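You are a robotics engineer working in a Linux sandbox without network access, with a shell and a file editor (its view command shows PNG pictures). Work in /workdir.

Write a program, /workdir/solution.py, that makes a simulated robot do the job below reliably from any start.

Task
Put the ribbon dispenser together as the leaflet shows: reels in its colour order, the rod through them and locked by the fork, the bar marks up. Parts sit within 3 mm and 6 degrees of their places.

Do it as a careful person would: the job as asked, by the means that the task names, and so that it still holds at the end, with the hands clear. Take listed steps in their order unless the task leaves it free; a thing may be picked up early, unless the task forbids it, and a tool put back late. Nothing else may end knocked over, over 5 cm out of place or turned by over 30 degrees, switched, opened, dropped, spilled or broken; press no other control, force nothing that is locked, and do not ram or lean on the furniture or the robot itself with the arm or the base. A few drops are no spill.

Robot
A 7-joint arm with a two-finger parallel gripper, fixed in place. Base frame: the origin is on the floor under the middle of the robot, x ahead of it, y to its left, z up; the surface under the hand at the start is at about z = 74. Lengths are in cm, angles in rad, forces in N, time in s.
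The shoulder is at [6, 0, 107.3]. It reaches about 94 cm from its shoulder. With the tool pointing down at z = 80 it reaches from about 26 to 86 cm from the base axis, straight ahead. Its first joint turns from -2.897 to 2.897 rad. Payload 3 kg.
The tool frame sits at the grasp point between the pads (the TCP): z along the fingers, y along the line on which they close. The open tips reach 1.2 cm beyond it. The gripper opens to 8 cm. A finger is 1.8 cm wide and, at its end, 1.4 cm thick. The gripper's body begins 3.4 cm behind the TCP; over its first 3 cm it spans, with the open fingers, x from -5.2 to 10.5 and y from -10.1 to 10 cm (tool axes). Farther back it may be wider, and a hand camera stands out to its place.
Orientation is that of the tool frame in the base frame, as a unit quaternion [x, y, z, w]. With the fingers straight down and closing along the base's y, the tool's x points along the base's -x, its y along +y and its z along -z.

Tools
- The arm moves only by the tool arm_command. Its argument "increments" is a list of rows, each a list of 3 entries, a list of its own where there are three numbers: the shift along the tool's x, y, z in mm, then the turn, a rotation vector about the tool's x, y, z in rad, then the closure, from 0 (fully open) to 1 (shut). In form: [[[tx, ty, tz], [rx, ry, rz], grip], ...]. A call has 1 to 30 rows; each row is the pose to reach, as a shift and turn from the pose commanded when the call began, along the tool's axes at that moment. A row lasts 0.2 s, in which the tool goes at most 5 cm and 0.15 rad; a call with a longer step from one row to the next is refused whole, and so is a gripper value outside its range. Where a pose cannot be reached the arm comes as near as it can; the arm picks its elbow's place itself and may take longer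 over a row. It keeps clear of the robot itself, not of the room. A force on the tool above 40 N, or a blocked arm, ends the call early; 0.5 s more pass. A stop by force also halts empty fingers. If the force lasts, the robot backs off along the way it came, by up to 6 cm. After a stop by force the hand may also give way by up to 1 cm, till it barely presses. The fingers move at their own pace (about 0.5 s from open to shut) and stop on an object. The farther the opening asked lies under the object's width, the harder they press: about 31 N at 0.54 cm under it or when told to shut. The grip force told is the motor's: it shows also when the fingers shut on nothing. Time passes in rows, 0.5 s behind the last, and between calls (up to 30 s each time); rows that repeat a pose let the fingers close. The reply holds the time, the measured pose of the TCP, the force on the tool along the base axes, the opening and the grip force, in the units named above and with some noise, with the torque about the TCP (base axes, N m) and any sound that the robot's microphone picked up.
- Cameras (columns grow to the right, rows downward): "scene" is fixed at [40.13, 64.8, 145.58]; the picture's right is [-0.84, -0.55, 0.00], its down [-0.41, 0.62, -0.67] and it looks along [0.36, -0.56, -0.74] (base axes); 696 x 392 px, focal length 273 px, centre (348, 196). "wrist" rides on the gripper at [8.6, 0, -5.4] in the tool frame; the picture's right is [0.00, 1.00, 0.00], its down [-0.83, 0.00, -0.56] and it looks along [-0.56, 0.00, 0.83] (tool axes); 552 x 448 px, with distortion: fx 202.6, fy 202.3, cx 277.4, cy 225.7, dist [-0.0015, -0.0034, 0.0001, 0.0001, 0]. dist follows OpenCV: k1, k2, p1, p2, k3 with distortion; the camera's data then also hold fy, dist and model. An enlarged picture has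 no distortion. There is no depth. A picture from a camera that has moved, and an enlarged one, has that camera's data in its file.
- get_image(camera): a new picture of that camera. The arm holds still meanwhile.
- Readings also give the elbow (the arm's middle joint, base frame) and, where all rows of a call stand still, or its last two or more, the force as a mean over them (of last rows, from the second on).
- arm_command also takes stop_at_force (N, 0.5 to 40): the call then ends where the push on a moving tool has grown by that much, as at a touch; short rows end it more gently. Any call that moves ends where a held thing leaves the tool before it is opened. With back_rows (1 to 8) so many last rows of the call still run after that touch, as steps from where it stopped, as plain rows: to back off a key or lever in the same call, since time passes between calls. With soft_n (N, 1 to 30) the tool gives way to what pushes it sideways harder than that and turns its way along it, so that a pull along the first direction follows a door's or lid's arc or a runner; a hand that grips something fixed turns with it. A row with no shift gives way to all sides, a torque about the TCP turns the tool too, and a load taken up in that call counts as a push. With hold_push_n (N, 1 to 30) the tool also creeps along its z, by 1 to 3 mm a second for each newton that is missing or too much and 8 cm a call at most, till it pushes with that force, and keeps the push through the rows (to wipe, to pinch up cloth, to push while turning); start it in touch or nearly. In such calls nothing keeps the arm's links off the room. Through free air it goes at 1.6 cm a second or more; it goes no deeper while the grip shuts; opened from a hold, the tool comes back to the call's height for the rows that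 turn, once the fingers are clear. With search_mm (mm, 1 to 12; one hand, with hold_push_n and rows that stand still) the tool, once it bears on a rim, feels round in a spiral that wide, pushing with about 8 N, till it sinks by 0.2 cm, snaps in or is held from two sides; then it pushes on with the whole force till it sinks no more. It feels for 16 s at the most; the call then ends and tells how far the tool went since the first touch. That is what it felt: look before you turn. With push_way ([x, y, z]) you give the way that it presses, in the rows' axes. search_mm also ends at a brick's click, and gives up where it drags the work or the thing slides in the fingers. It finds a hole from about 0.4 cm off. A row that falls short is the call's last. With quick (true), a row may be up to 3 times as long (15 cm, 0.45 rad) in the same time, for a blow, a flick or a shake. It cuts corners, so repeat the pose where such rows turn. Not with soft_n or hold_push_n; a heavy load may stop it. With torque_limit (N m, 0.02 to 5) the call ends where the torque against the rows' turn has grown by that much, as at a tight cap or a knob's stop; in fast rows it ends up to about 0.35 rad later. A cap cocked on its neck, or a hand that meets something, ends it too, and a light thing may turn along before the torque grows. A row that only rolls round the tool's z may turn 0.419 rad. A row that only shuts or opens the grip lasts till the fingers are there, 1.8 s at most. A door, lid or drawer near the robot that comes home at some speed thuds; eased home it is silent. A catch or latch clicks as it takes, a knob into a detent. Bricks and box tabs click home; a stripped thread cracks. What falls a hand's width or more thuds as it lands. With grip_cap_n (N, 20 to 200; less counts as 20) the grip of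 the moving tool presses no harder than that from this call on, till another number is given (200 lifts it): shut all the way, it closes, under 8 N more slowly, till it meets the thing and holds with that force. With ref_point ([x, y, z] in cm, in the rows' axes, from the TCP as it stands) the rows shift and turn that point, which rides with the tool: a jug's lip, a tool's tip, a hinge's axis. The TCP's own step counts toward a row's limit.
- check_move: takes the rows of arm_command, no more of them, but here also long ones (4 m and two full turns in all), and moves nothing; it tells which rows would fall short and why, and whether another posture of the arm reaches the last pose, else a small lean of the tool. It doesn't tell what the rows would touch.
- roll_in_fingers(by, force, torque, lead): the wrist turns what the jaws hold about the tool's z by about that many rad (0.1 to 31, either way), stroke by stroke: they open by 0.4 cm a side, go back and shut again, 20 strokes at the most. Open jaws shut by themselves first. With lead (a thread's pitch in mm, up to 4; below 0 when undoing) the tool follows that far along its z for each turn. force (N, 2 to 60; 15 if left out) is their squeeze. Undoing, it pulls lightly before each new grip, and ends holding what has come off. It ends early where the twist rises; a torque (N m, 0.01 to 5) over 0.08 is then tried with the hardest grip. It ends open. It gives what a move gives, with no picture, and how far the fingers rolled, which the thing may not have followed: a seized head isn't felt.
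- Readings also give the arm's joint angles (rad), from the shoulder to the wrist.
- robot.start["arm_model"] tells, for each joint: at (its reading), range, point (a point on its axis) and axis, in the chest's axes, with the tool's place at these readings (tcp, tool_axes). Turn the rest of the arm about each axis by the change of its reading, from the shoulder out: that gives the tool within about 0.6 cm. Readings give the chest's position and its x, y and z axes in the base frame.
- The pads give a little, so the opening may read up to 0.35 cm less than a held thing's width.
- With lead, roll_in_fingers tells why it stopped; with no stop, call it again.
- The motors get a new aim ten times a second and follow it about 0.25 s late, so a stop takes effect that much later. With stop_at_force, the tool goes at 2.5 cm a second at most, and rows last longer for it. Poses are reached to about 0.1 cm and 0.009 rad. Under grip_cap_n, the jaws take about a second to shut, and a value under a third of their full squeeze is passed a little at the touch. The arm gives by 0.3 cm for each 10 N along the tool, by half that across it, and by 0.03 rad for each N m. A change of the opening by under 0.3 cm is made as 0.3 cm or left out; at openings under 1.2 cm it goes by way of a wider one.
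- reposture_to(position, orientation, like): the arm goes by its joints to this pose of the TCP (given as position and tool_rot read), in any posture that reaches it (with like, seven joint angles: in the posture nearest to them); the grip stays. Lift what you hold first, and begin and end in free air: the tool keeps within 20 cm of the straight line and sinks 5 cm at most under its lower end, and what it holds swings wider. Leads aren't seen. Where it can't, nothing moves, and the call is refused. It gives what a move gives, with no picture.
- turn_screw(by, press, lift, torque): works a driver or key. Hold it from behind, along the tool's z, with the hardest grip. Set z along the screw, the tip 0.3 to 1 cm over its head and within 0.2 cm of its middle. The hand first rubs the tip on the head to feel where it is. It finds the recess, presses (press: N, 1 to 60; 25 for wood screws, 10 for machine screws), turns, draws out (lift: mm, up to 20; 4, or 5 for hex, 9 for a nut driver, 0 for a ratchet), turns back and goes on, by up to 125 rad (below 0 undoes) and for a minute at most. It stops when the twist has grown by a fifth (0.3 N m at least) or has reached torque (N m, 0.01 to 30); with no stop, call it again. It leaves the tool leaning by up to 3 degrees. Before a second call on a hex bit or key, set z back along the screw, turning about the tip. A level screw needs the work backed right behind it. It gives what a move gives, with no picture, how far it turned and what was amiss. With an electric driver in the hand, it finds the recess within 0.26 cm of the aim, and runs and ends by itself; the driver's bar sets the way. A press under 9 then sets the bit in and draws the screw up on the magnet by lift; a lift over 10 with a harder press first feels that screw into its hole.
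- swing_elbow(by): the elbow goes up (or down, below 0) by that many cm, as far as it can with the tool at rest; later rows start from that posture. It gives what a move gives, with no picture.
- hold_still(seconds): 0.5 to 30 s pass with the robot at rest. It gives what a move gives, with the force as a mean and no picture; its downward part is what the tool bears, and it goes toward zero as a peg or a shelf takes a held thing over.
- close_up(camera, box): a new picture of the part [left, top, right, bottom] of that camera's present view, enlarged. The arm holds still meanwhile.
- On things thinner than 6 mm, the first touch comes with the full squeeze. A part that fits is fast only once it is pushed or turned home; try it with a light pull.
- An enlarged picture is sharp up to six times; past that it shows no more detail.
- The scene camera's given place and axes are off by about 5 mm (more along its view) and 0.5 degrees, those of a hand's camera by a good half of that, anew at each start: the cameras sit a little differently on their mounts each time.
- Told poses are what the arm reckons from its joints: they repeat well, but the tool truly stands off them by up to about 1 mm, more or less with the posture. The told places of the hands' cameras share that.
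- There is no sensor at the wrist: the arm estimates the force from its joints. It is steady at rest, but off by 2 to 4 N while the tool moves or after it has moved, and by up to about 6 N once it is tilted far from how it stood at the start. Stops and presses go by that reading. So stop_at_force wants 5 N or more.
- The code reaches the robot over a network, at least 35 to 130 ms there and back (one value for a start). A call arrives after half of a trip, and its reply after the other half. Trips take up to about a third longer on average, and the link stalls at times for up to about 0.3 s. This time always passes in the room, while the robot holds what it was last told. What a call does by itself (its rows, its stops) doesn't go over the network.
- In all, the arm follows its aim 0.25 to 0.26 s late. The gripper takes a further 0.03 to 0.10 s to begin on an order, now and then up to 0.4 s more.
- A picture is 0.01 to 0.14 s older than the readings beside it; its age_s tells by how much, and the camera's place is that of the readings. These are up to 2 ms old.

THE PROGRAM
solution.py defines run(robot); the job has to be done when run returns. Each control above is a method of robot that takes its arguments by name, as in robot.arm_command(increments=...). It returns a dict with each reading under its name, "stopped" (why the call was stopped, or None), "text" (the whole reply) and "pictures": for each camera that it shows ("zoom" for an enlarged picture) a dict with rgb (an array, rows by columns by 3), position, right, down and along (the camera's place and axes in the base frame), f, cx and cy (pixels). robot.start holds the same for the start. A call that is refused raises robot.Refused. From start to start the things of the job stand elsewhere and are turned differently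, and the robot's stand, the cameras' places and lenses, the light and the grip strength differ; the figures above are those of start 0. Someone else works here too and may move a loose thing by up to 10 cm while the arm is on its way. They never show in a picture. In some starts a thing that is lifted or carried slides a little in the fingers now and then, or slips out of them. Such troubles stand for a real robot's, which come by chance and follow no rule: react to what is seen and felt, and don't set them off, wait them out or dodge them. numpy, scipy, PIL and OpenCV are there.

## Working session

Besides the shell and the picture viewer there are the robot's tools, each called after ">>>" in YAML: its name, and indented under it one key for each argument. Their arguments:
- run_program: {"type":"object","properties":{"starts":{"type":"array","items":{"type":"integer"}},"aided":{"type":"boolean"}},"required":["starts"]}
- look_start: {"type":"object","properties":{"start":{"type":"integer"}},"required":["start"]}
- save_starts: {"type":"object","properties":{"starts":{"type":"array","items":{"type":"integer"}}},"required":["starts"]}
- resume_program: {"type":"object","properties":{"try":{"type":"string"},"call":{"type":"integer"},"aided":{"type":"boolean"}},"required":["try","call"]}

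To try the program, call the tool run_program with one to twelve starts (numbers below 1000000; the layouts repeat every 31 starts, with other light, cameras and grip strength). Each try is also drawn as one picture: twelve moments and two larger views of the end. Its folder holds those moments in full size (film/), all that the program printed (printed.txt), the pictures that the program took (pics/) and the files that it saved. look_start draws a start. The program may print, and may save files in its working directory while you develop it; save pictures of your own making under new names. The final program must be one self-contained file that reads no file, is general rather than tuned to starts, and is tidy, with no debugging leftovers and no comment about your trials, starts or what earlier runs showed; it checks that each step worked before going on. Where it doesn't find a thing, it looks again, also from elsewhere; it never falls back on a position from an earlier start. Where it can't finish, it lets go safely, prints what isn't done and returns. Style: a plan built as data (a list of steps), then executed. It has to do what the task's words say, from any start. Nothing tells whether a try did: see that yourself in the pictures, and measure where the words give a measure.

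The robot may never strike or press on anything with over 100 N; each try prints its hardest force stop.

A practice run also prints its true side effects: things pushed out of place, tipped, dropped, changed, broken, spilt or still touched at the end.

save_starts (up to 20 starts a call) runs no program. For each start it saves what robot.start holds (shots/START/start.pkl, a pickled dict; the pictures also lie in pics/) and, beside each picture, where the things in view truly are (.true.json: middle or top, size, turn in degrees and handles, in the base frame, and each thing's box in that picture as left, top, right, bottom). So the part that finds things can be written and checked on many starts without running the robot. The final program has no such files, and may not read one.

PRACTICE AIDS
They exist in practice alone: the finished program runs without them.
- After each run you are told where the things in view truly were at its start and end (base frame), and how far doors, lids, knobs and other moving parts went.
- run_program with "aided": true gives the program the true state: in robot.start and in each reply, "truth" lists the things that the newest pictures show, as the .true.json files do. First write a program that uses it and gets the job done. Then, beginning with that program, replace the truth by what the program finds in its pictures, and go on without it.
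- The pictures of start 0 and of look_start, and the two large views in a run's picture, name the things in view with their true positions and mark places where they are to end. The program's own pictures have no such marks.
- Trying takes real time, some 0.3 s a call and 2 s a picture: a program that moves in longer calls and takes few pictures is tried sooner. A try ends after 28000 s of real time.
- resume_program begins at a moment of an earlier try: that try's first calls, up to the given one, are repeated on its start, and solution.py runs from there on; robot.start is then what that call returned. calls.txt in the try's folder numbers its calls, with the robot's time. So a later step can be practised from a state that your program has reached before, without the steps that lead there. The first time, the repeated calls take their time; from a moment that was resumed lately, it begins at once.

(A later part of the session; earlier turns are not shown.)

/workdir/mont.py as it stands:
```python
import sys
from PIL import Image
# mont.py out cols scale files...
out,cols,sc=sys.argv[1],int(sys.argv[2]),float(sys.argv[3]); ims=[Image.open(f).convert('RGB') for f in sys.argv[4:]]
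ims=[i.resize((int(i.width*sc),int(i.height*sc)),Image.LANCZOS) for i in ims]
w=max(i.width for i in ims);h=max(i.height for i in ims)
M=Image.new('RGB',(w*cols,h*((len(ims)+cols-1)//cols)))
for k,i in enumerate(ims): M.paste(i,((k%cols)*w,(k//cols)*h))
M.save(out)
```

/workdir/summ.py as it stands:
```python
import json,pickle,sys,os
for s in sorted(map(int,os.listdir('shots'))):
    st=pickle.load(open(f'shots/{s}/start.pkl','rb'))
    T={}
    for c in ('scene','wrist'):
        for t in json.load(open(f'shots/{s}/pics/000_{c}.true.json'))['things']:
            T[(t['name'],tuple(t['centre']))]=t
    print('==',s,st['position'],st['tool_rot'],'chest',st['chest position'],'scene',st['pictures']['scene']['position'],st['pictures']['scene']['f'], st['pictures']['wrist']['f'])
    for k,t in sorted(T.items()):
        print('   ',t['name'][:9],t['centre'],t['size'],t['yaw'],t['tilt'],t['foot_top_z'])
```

View /tmp/a.png

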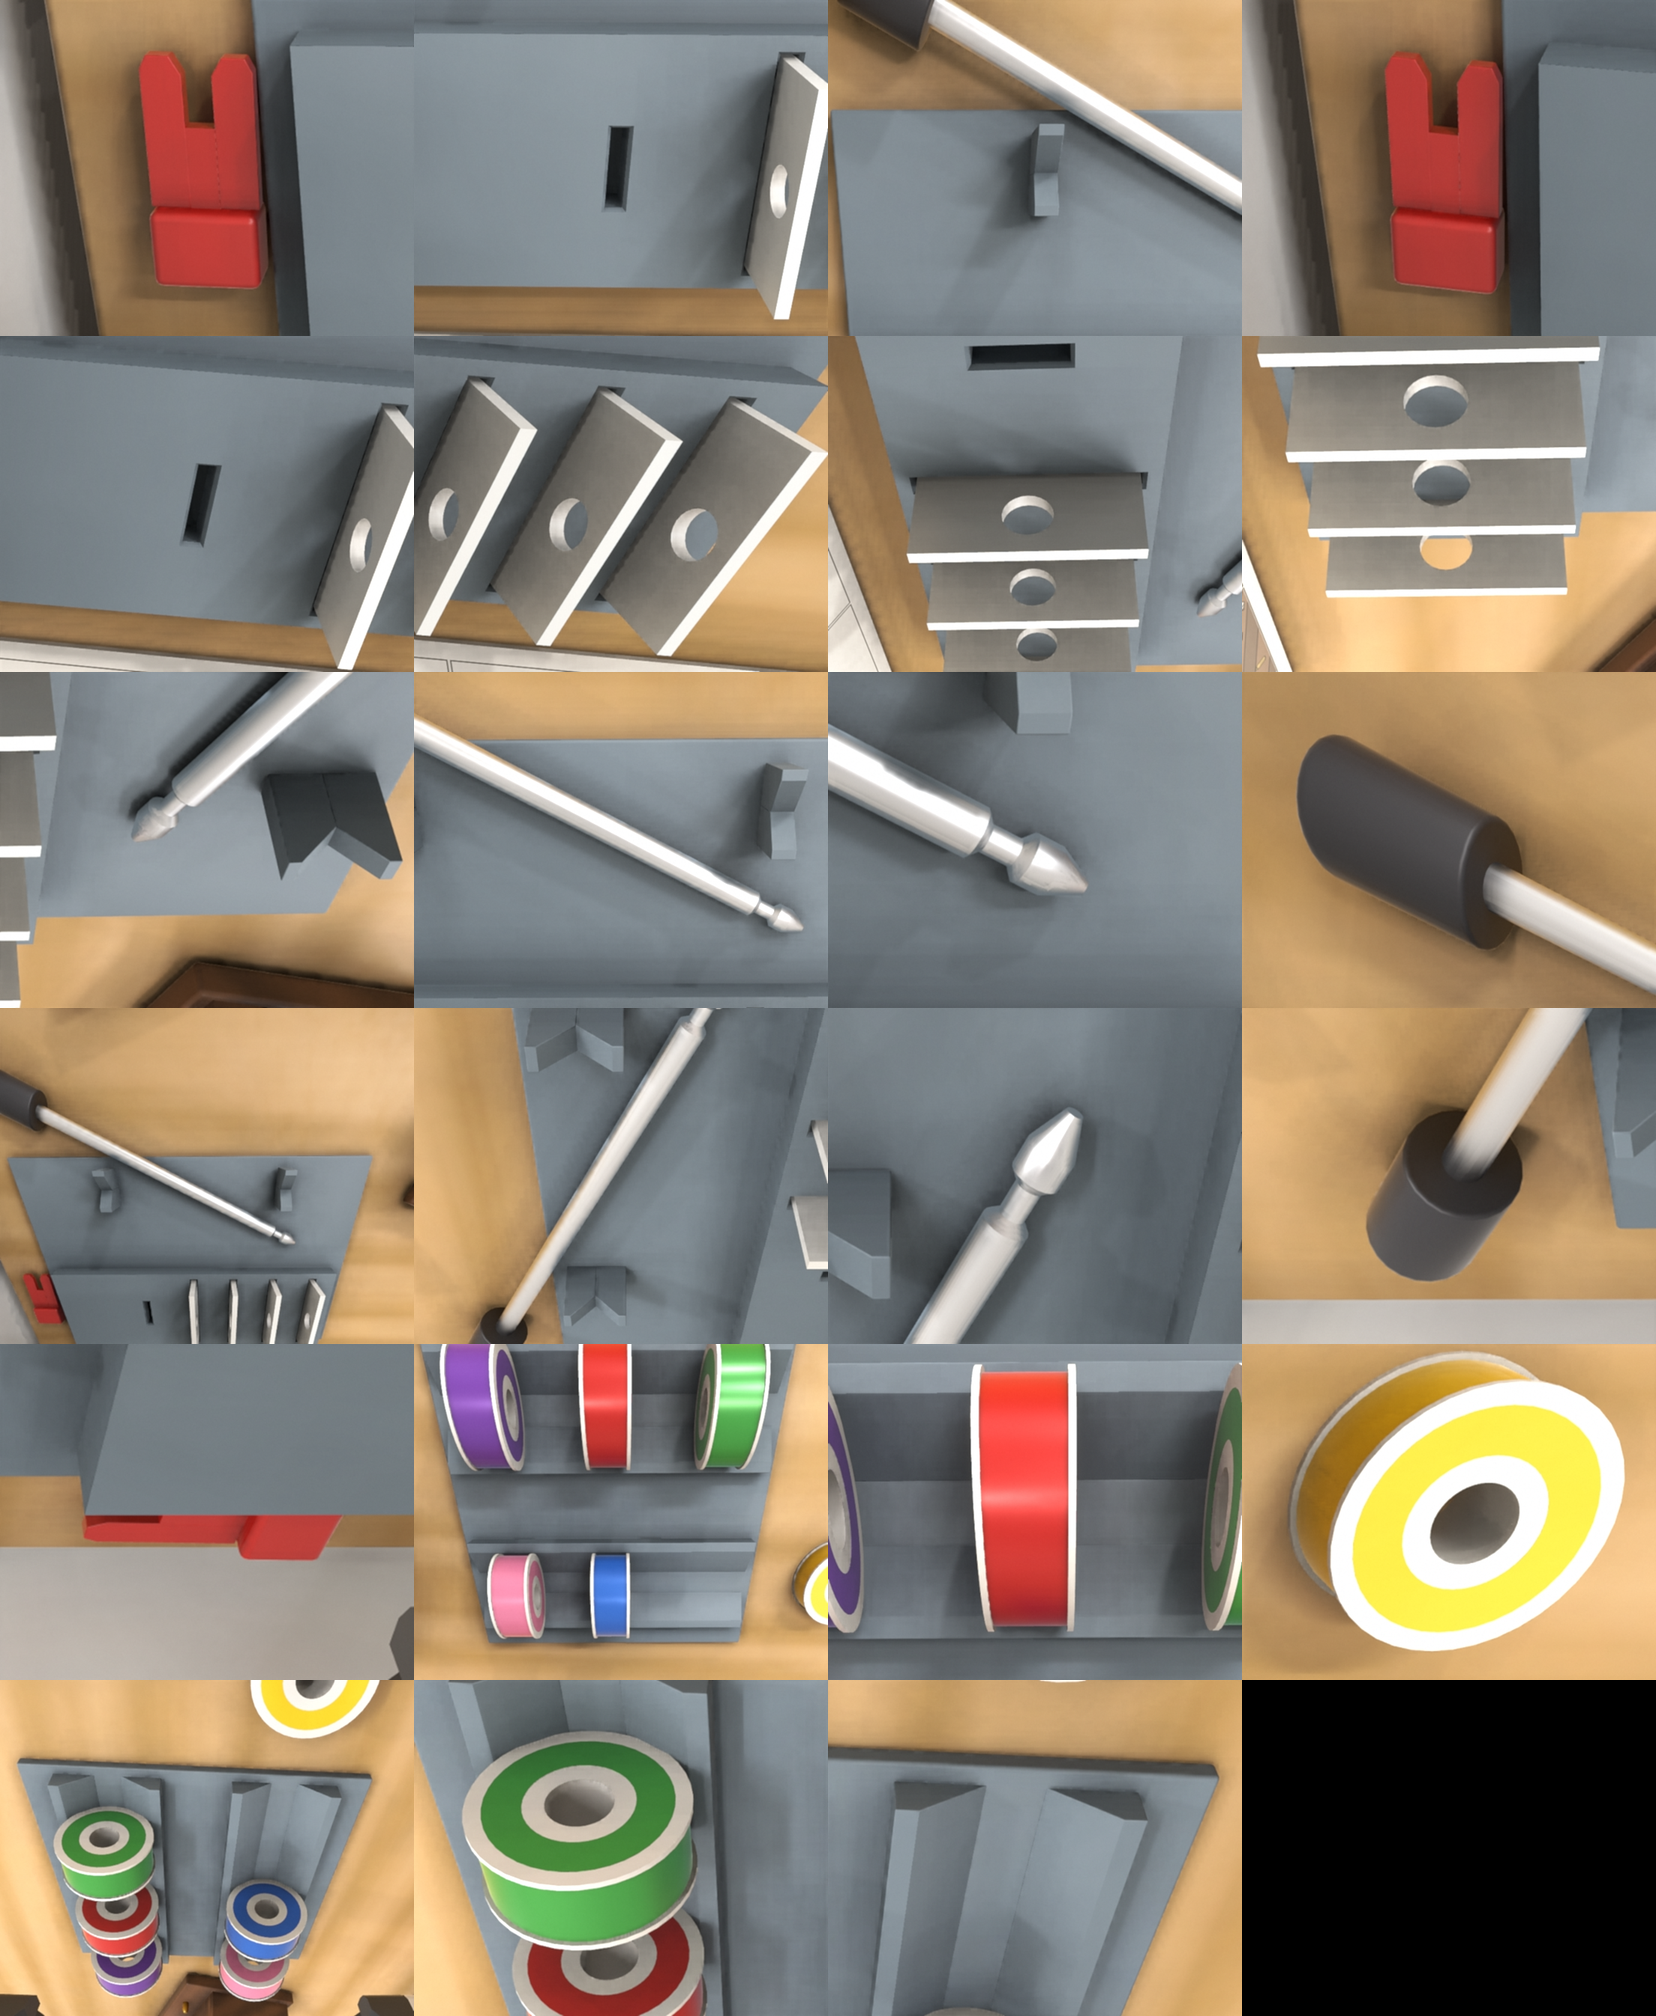

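View /tmp/b.png

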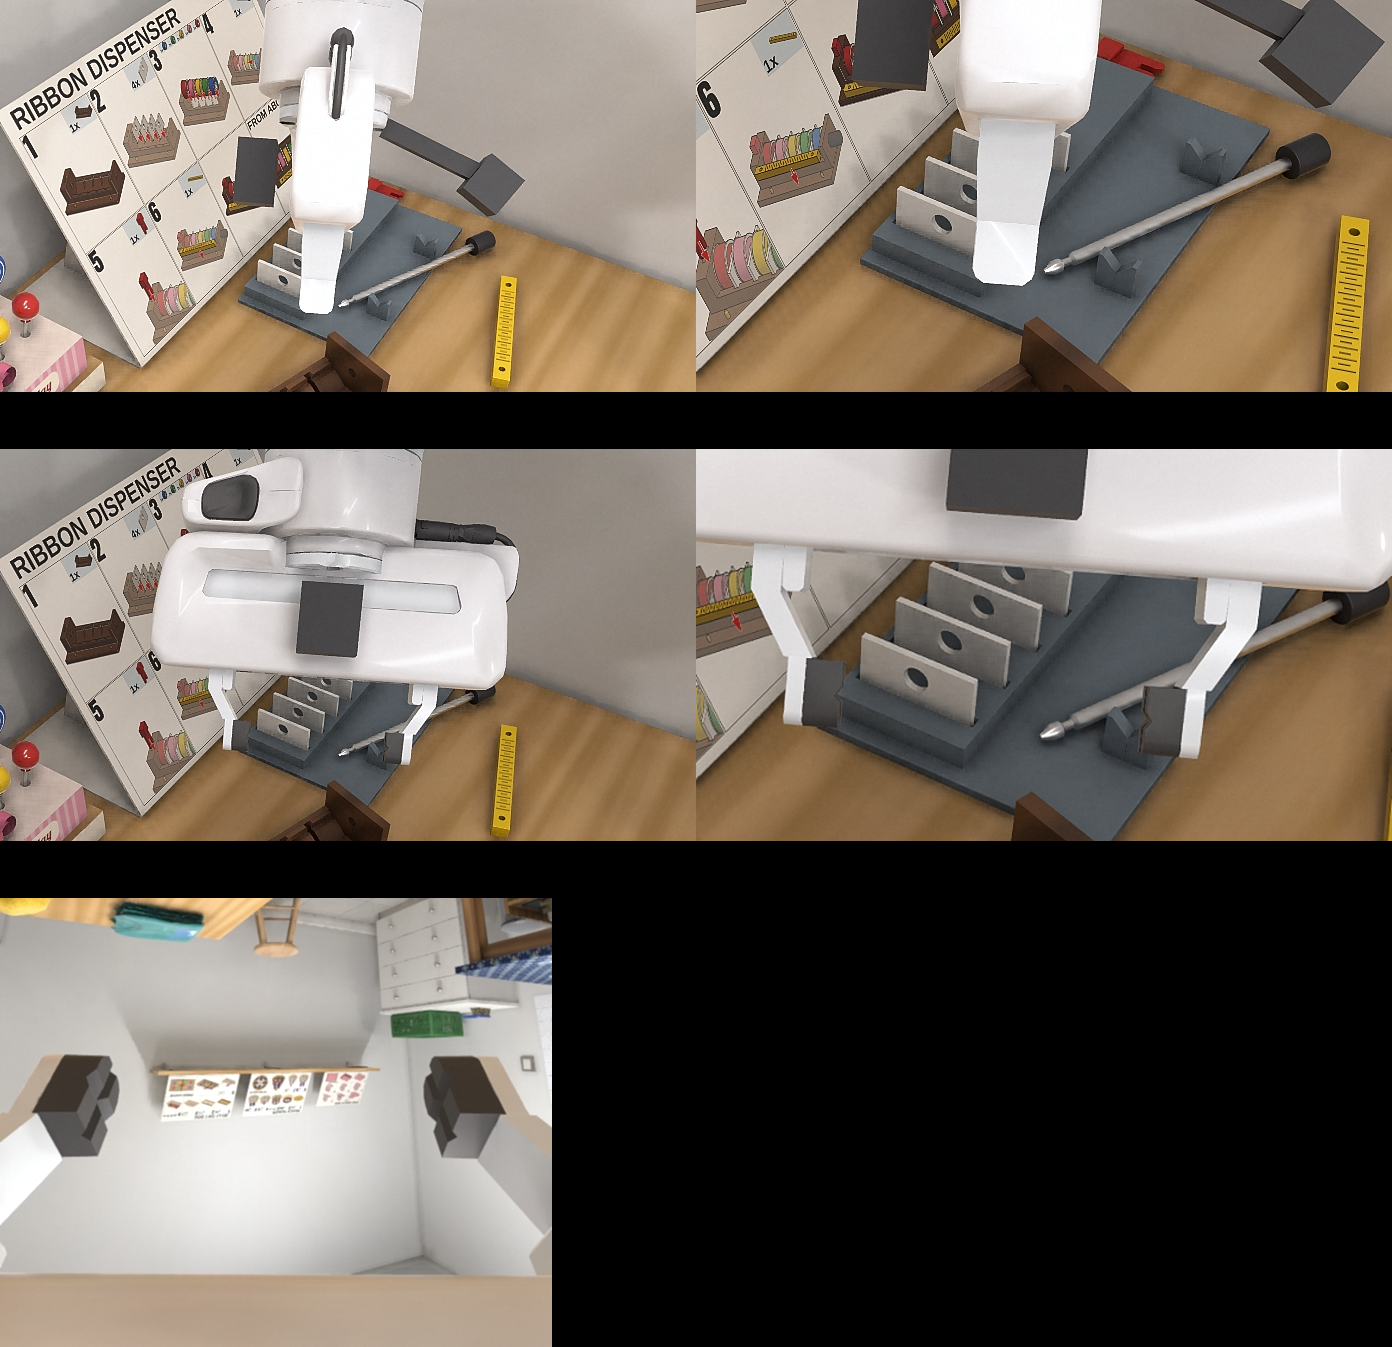

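View /workdir/runs/005_start0/film.png

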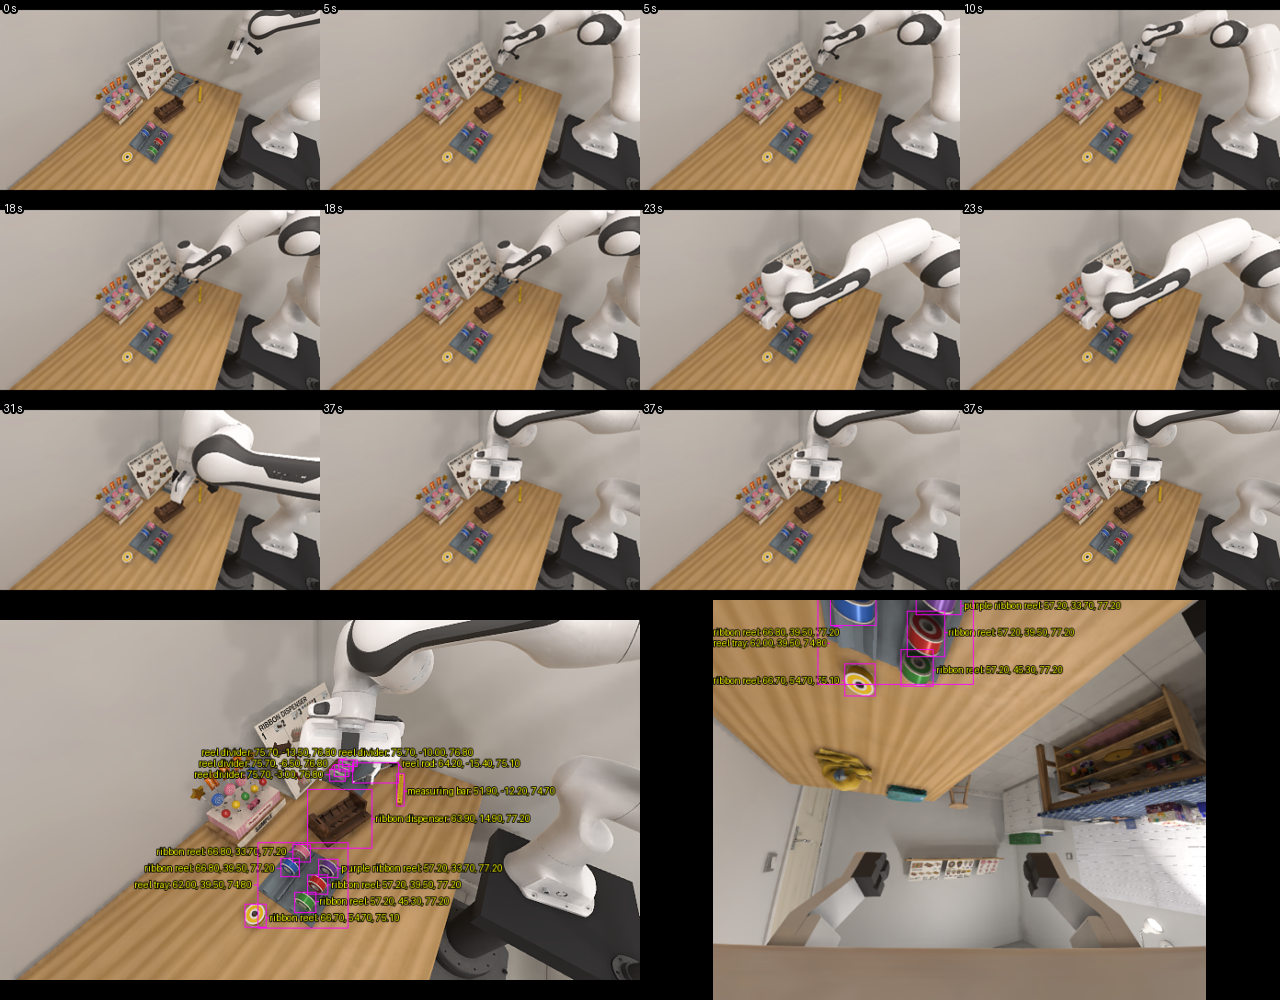

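```bash
cd /workdir
python3 - <<'E'
import pickle,numpy as np
from scipy.spatial.transform import Rotation as Rot
from PIL import Image
M=Image.new('RGB',(4*400,5*200))
for s in range(20):
    st=pickle.load(open(f'shots/{s}/start.pkl','rb')); w=st['pictures']['wrist']
    R=Rot.from_quat(st['tool_rot']).as_matrix()
    print(s,np.round(R.T@(w['position']-np.array(st['position'])),2),np.round(R.T@w['right'],3),np.round(R.T@w['along'],3),w['f'],w['cx'],w['cy'],w.get('dist'))
    M.paste(Image.fromarray(w['rgb']).crop((150,260,410,390)).resize((400,200)),((s%4)*400,(s//4)*200))
M.save('/tmp/a.png')
print(w.keys())
E
```

```text
0 [ 8.66 -0.09 -5.42] [0.    1.    0.001] [-0.563 -0.     0.827] 202.6 277.4 225.7 [-0.0015 -0.0034  0.0001  0.0001  0.    ]
1 [ 8.51  0.   -5.39] [0.    1.    0.001] [-0.562 -0.001  0.827] 202.6 277.4 225.7 [-0.0015 -0.0034  0.0001  0.0001  0.    ]
2 [ 8.68 -0.07 -5.4 ] [-0.001  1.    -0.   ] [-0.561 -0.     0.828] 202.6 277.4 225.7 [-0.0015 -0.0034  0.0001  0.0001  0.    ]
3 [ 8.67  0.06 -5.44] [-0.002  1.    -0.   ] [-0.563 -0.001  0.827] 202.6 277.4 225.7 [-0.0015 -0.0034  0.0001  0.0001  0.    ]
4 [ 8.57 -0.11 -5.4 ] [ 0.  1. -0.] [-0.563  0.     0.826] 202.6 277.4 225.7 [-0.0015 -0.0034  0.0001  0.0001  0.    ]
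5 [ 8.53 -0.03 -5.39] [0. 1. 0.] [-0.561 -0.     0.828] 202.6 277.4 225.7 [-0.0015 -0.0034  0.0001  0.0001  0.    ]
6 [ 8.65 -0.12 -5.4 ] [0.001 1.    0.001] [-0.561  0.     0.828] 202.6 277.4 225.7 [-0.0015 -0.0034  0.0001  0.0001  0.    ]
7 [ 8.67  0.06 -5.4 ] [-0.  1.  0.] [-0.564 -0.     0.826] 202.6 277.4 225.7 [-0.0015 -0.0034  0.0001  0.0001  0.    ]
8 [ 8.58  0.04 -5.42] [0.001 1.    0.001] [-0.562 -0.     0.827] 202.6 277.4 225.7 [-0.0015 -0.0034  0.0001  0.0001  0.    ]
9 [ 8.52 -0.02 -5.41] [-0.  1. -0.] [-0.562 -0.     0.827] 202.6 277.4 225.7 [-0.0015 -0.0034  0.0001  0.0001  0.    ]
10 [ 8.57  0.04 -5.39] [-0.     1.     0.001] [-0.563 -0.001  0.827] 202.6 277.4 225.7 [-0.0015 -0.0034  0.0001  0.0001  0.    ]
11 [ 8.68 -0.05 -5.39] [ 0.001  1.    -0.002] [-0.562  0.002  0.827] 202.6 277.4 225.7 [-0.0015 -0.0034  0.0001  0.0001  0.    ]
12 [ 8.57  0.02 -5.41] [0.001 1.    0.001] [-0.562 -0.     0.827] 202.6 277.4 225.7 [-0.0015 -0.0034  0.0001  0.0001  0.    ]
13 [ 8.66  0.08 -5.42] [-0.001  1.     0.002] [-0.562 -0.003  0.827] 202.6 277.4 225.7 [-0.0015 -0.0034  0.0001  0.0001  0.    ]
14 [ 8.64 -0.13 -5.43] [0.    1.    0.001] [-0.562 -0.     0.827] 202.6 277.4 225.7 [-0.0015 -0.0034  0.0001  0.0001  0.    ]
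15 [ 8.62  0.1  -5.39] [-0.     1.    -0.001] [-0.562  0.001  0.827] 202.6 277.4 225.7 [-0.0015 -0.0034  0.0001  0.0001  0.    ]
16 [ 8.56  0.03 -5.4 ] [ 0.002  1.    -0.001] [-0.563  0.001  0.826] 202.6 277.4 225.7 [-0.0015 -0.0034  0.0001  0.0001  0.    ]
17 [ 8.53  0.   -5.4 ] [-0.001  1.    -0.   ] [-0.563  0.     0.826] 202.6 277.4 225.7 [-0.0015 -0.0034  0.0001  0.0001  0.    ]
18 [ 8.54 -0.02 -5.4 ] [-0.     1.     0.002] [-0.563 -0.002  0.826] 202.6 277.4 225.7 [-0.0015 -0.0034  0.0001  0.0001  0.    ]
19 [ 8.65 -0.1  -5.41] [0.001 1.    0.001] [-0.562  0.     0.827] 202.6 277.4 225.7 [-0.0015 -0.0034  0.0001  0.0001  0.    ]
dict_keys(['position', 'right', 'down', 'along', 'f', 'cx', 'cy', 'fy', 'dist', 'model', 'age_s', 'rgb'])
```

View /tmp/a.png

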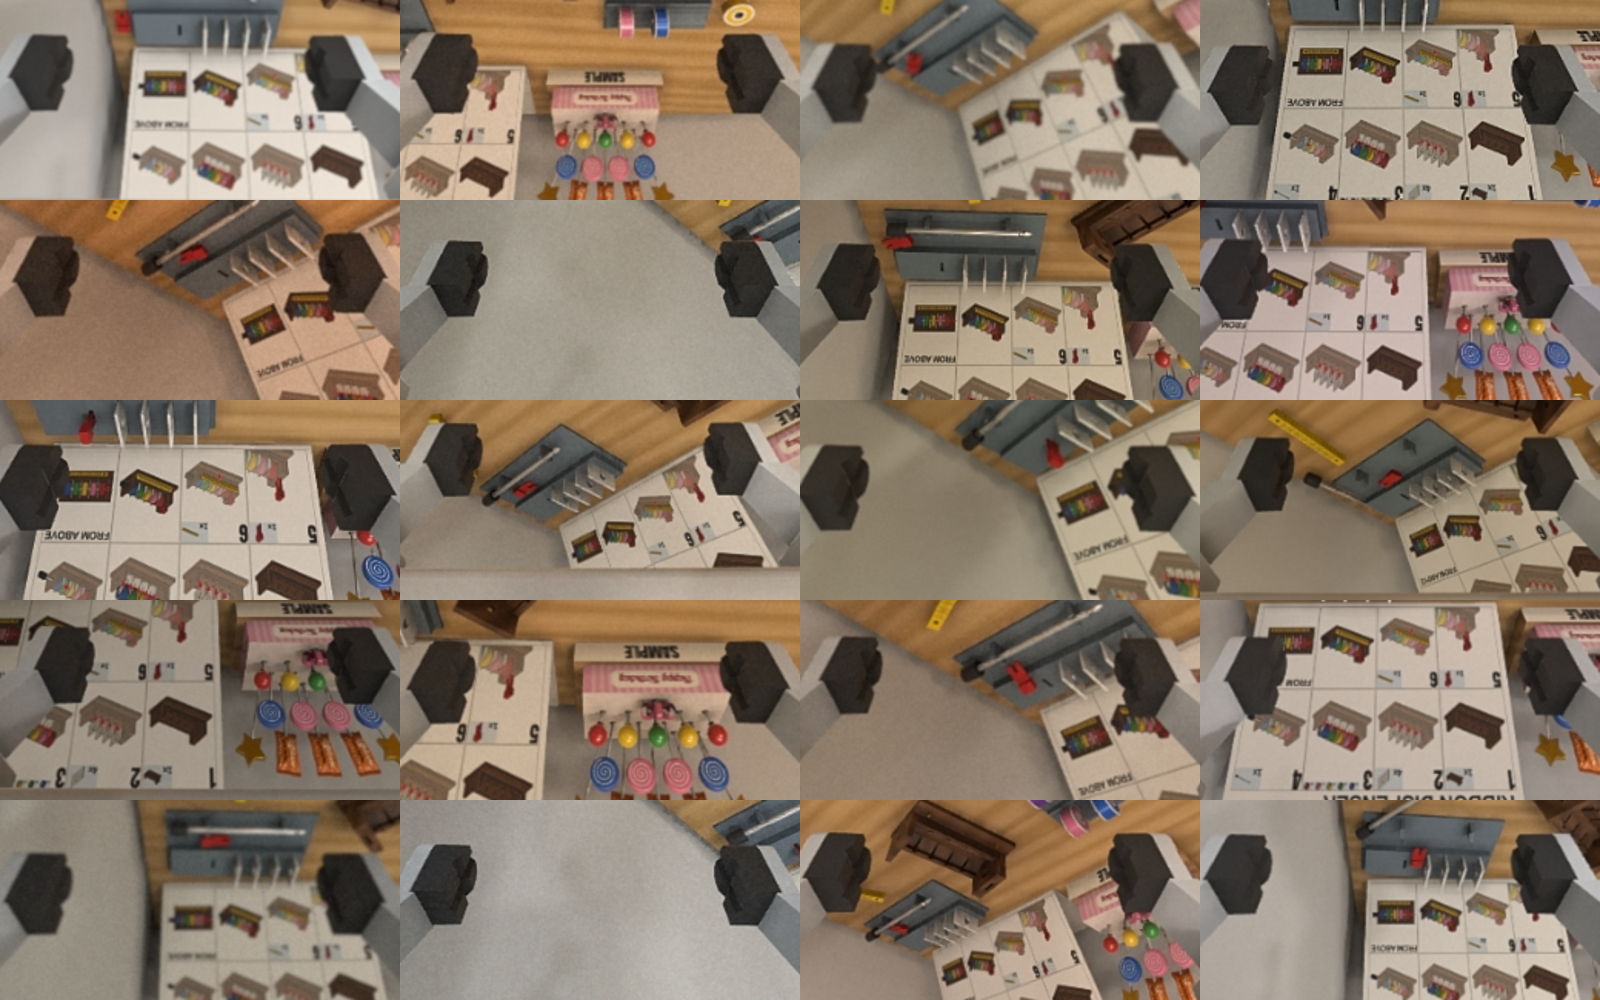

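```bash
cd /workdir; cat > dev.py <<'E'
import json,numpy as np,cv2
from PIL import Image
from scipy.spatial.transform import Rotation as Rot
from scipy.optimize import least_squares
def load(path):
    j=json.load(open(path.replace('.png','.json'))); j['rgb']=np.array(Image.open(path).convert('RGB')); return j
def pose(p,yaw):
    T=np.eye(4); T[:3,:3]=Rot.from_euler('z',yaw,degrees=True).as_matrix(); T[:3,3]=p; return T
def cam(j,d=np.zeros(6)):
    A=np.array([j['right'],j['down'],j['along']],float); c=np.array(j['position'],float)+A.T@d[:3]
    return c,Rot.from_rotvec(d[3:]).as_matrix().T@A
def proj(j,P,d=np.zeros(6)):
    c,A=cam(j,d); q=(np.atleast_2d(P)-c)@A.T
    return np.stack([j['cx']-.5+j['f']*q[:,0]/q[:,2],j['cy']-.5+j.get('fy',j['f'])*q[:,1]/q[:,2]],1)
def rectify(j,T,axis,val,r0,r1,d=np.zeros(6),s=80,grid=True):
    """plane axis=val of frame T; r0,r1 ranges of the other two axes"""
    o=[i for i in range(3) if i!=axis]
    a=np.arange(r0[0],r0[1],1/s); b=np.arange(r1[1],r1[0],-1/s)
    A,B=np.meshgrid(a,b); P=np.zeros(A.shape+(3,)); P[...,o[0]]=A; P[...,o[1]]=B; P[...,axis]=val
    uv=proj(j,P.reshape(-1,3)@T[:3,:3].T+T[:3,3],d).reshape(A.shape+(2,)).astype('f4')
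    im=cv2.remap(j['rgb'],uv[...,0],uv[...,1],cv2.INTER_CUBIC)
    if grid:
        for x in range(int(np.ceil(r0[0])),int(r0[1])+1):
            for y in range(int(np.ceil(r1[0])),int(r1[1])+1):
                cv2.drawMarker(im,(int(round((x-r0[0])*s)),int(round((r1[1]-y)*s))),(0,255,255),cv2.MARKER_CROSS,7,1)
            cv2.putText(im,str(x),(int((x-r0[0])*s)-4,12),0,.4,(0,255,0),1)
        for y in range(int(np.ceil(r1[0])),int(r1[1])+1): cv2.putText(im,str(y),(0,int((r1[1]-y)*s)+4),0,.4,(0,255,0),1)
    return im
def show(ims,cols,path='/tmp/a.png'):
    w=max(i.shape[1] for i in ims);h=max(i.shape[0] for i in ims)
    M=np.zeros((h*((len(ims)+cols-1)//cols),w*cols,3),np.uint8)
    for k,i in enumerate(ims): M[(k//cols)*h:(k//cols)*h+i.shape[0],(k%cols)*w:(k%cols)*w+i.shape[1]]=i
    Image.fromarray(M).save(path)
def edge_search(j,uv,t,R):
    g=cv2.GaussianBlur(np.sqrt(j['rgb'].astype('f4')/255),(0,0),1.0)
    n=np.stack([-t[:,1],t[:,0]],1); s=np.arange(-R-1,R+1.01,.5)
    prof=0
    for k in(-2,0,2):
        q=(uv[:,None]+s[None,:,None]*n[:,None]+k*t[:,None]).astype('f4'); prof=prof+cv2.remap(g,q[...,0],q[...,1],cv2.INTER_LINEAR,borderMode=cv2.BORDER_REPLICATE)/3
    G=np.linalg.norm(prof[:,2:]-prof[:,:-2],axis=2); s=s[1:-1]
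    pk=(G[:,1:-1]>=G[:,2:])&(G[:,1:-1]>G[:,:-2])
    sc=np.where(pk,np.sqrt(G[:,1:-1])*np.exp(-.5*(s[1:-1]/(R*.6))**2),0); i=sc.argmax(1)+1; r=np.arange(len(uv))
    a,b,c=G[r,i-1],G[r,i],G[r,i+1]; off=s[i]+.25*(a-c)/np.minimum(a-2*b+c,-1e-9)
    return uv+off[:,None]*n,n,np.where(sc.max(1)>0,b,0)
E
cat > cal0.py <<'E'
from dev import *
# hand-picked corners in the 3x4 montage of run 004
names=['003','004','005','009','010','011','014','015','016','020','021','022']
J=[load(f'runs/004_start0/pics/{n}_zoom.png') for n in names]
pts={
'thickFO':[(493,64),(493,709),(407,1308)],   # top, front, outer
'thickFI':[(379,64),(378,709),(409,1271)],
'thickBI':[(28,1269)],
'slotFO':[(435,220),(398,794),(279,1296),(251,1586)],
'slotFI':[(406,220),(372,794),(279,1287),(252,1611)],
'slotBO':[(418,356),(358,857),(163,1295),(391,1586)],
'slotBI':[(390,356),(335,857),(162,1286),(393,1611)],
'thinFO':[(1153,60),(1137,709),(1546,1093),(1242,1762)],
'thinFI':[(1208,61),(1192,709),(1539,1144),(1237,1744)],
'pegL':[(251,12),(286,492),(478,1077),(990,1253),(73,1578)],
'pegR':[(1350,10),(1290,492),(1578,1084),(665,1724),(1172,1555)],
'railFL':[(316,88),(337,580),(402,1137)],
'railFR':[(1284,86),(1243,582),(1245,1613)],
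'plateFL':[(500,1122),(1009,1289)],
'plateFR':[(644,1738),(1143,1571),(1652,938)],
'v1':[(862,243),(862,668)],
}
obs=[]
for k,(n,l) in enumerate(pts.items()):
    if len(l)<3: continue
    for u,v in l: obs.append((n,int(v//449)*3+int(u//552),u%552,v%449))
print(J[0]['rgb'].shape)
N=sorted({o[0] for o in obs}); T=pose([63.9,14.9,74],-108)
def res(x):
    d=x[:6]; P=x[6:].reshape(-1,3)@T[:3,:3].T+T[:3,3]
    return np.concatenate([proj(J[i],P[N.index(n)],d)[0]-(u,v) for n,i,u,v in obs]+[d[:3]/.3,d[3:]/.006])
r=least_squares(res,np.r_[np.zeros(6),np.tile([0,0,4.],len(N))],loss='soft_l1',f_scale=1.5)
print(np.round(r.x[:6],4)); 
for n,p in zip(N,r.x[6:].reshape(-1,3)): print(n,np.round(p,2))
print(np.round(r.fun,1))
E
python3 cal0.py
```

```text
(449, 552, 3)
[ 0.3445 -0.0152 -0.0375 -0.0009 -0.007  -0.0005]
pegL [-6.29 -4.46  2.38]
pegR [ 7.62 -4.52  2.4 ]
plateFR [10.15 -5.66  1.3 ]
railFL [-7.57 -2.86  3.14]
railFR [ 8.9  -2.92  3.18]
slotBI [-8.38  2.37  6.34]
slotBO [-8.9   2.36  6.34]
slotFI [-8.38 -0.15  6.35]
slotFO [-8.91 -0.15  6.34]
thickFI [-7.59 -2.85  6.34]
thickFO [-9.62 -2.86  6.34]
thinFI [ 8.95 -2.93  6.34]
thinFO [ 9.94 -2.93  6.34]
[-0.3 -0.7 -0.1 -1.  -4.9  1.5 -0.2  0.   0.  -0.3 -0.2  0.4 -0.4  0.4
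  1.  -1.  -0.1  0.3  0.2  0.6  0.3  0.4  0.6 -0.7 -0.1 -0.4  0.1  1.
  0.  -0.9  0.3 -1.1  0.4  0.2  4.8  0.6  1.1 -0.3 -0.4 -0.6 -1.  -0.2
 -0.2  0.5 -0.2  1.1 -0.7 -0.4 -0.3  0.7 -1.  -0.3 -0.7 -0.3 -0.3 -0.7
 -2.9  0.7 -0.6 -0.3 -0.   0.8 -0.  -2.4 -0.2  0.7  0.5  0.7  0.7  0.5
  1.1  0.7 -0.6 -1.3  0.2  0.4  0.5  1.5  0.2  0.2 -0.1 -0.3  0.1  0.
 -0.4 -0.   0.7 -0.8 -0.5 -0.   1.2  0.1 -0.1 -0.1  1.8 -0.2  1.1  0.3
  1.1 -0.1 -0.1 -0.2 -1.2 -0.1]
```

```bash
cd /workdir; cat > m1.py <<'E'
from dev import *
d=np.array([0.3445,-0.0152,-0.0375,-0.0009,-0.007,-0.0005])
L=lambda n:load(f'runs/004_start0/pics/{n}_zoom.png')
T=pose([63.9,14.9,73.94],-108.24)@pose([-0.04,0,0],0)
ims=[rectify(L('014'),T,0,-7.55,(-4,6),(0,7),d),rectify(L('016'),T,0,10.0,(-4,6),(0,7),d),
 rectify(L('022'),T,0,9.0,(-4,6),(0,7),d),rectify(L('020'),T,0,-9.58,(-4,6),(0,7),d),
 rectify(L('004'),T,2,3.2,(-4.3,5.7),(-3.5,5.5),d),rectify(L('004'),T,2,.8,(-4.3,5.7),(-3.5,5.5),d)]
show(ims,2)
E
python3 m1.py
```

```text
(no output)
```

View /tmp/a.png

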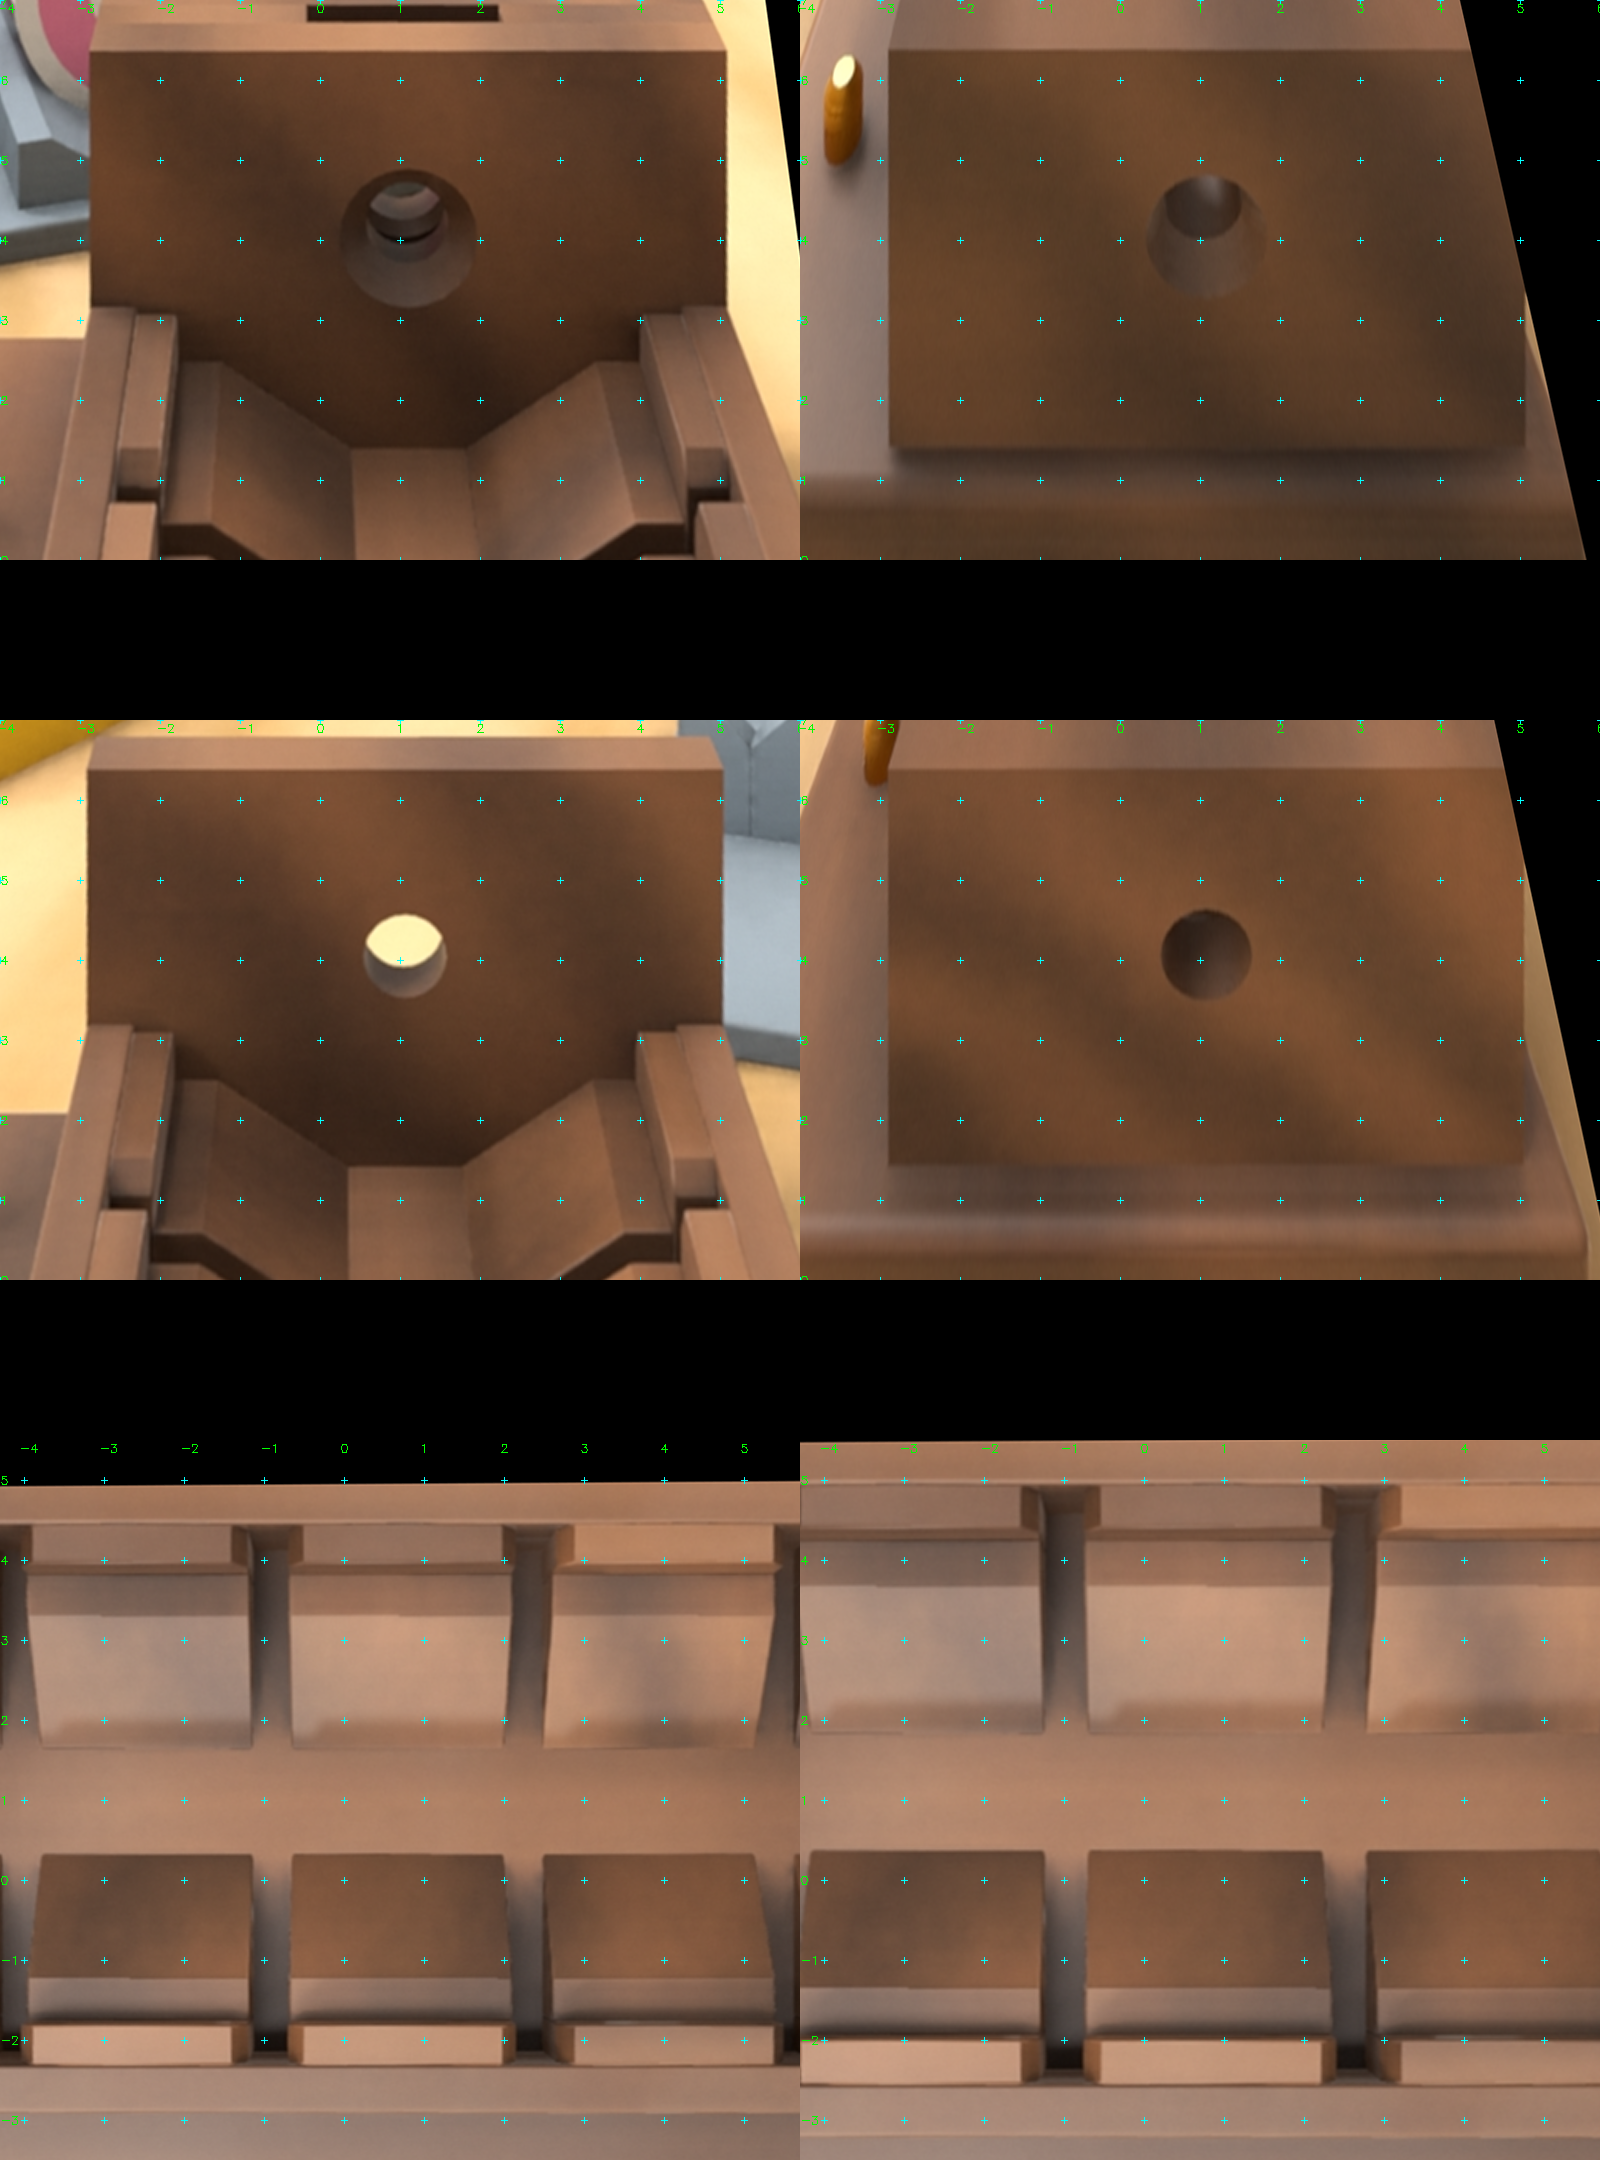

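```bash
cd /workdir; cat > m2.py <<'E'
from dev import *
L=lambda n:load(f'runs/005_start0/pics/{n}_zoom.png')
def TT(p,q):
    T=np.eye(4);T[:3,:3]=Rot.from_quat(q).as_matrix();T[:3,3]=p;return T
A=TT([56.63,29.08,110.07],[-0.209,0.915,0.336,-0.078]);B=TT([56.61,29.05,110.07],[0.797,-0.496,-0.293,-0.182])
print(np.linalg.inv(A)@np.r_[L('041')['position'],1],np.linalg.inv(B)@np.r_[L('045')['position'],1])
ims=[rectify(L('041'),A,1,1.5,(-8,13),(-17,2),s=40),rectify(L('045'),B,0,-1,(-12,12),(-17,2),s=40),rectify(L('042'),A,1,5.4,(-5,5),(-5,2),s=80),rectify(L('046'),B,0,-.9,(-1,8),(-5,2),s=90)]
show(ims,2)
E
python3 m2.py
```

```text
[-0.59693305 52.97415393 -1.58467219  1.        ] [-52.98228001  -0.99180416  -1.58345496   1.        ]
```

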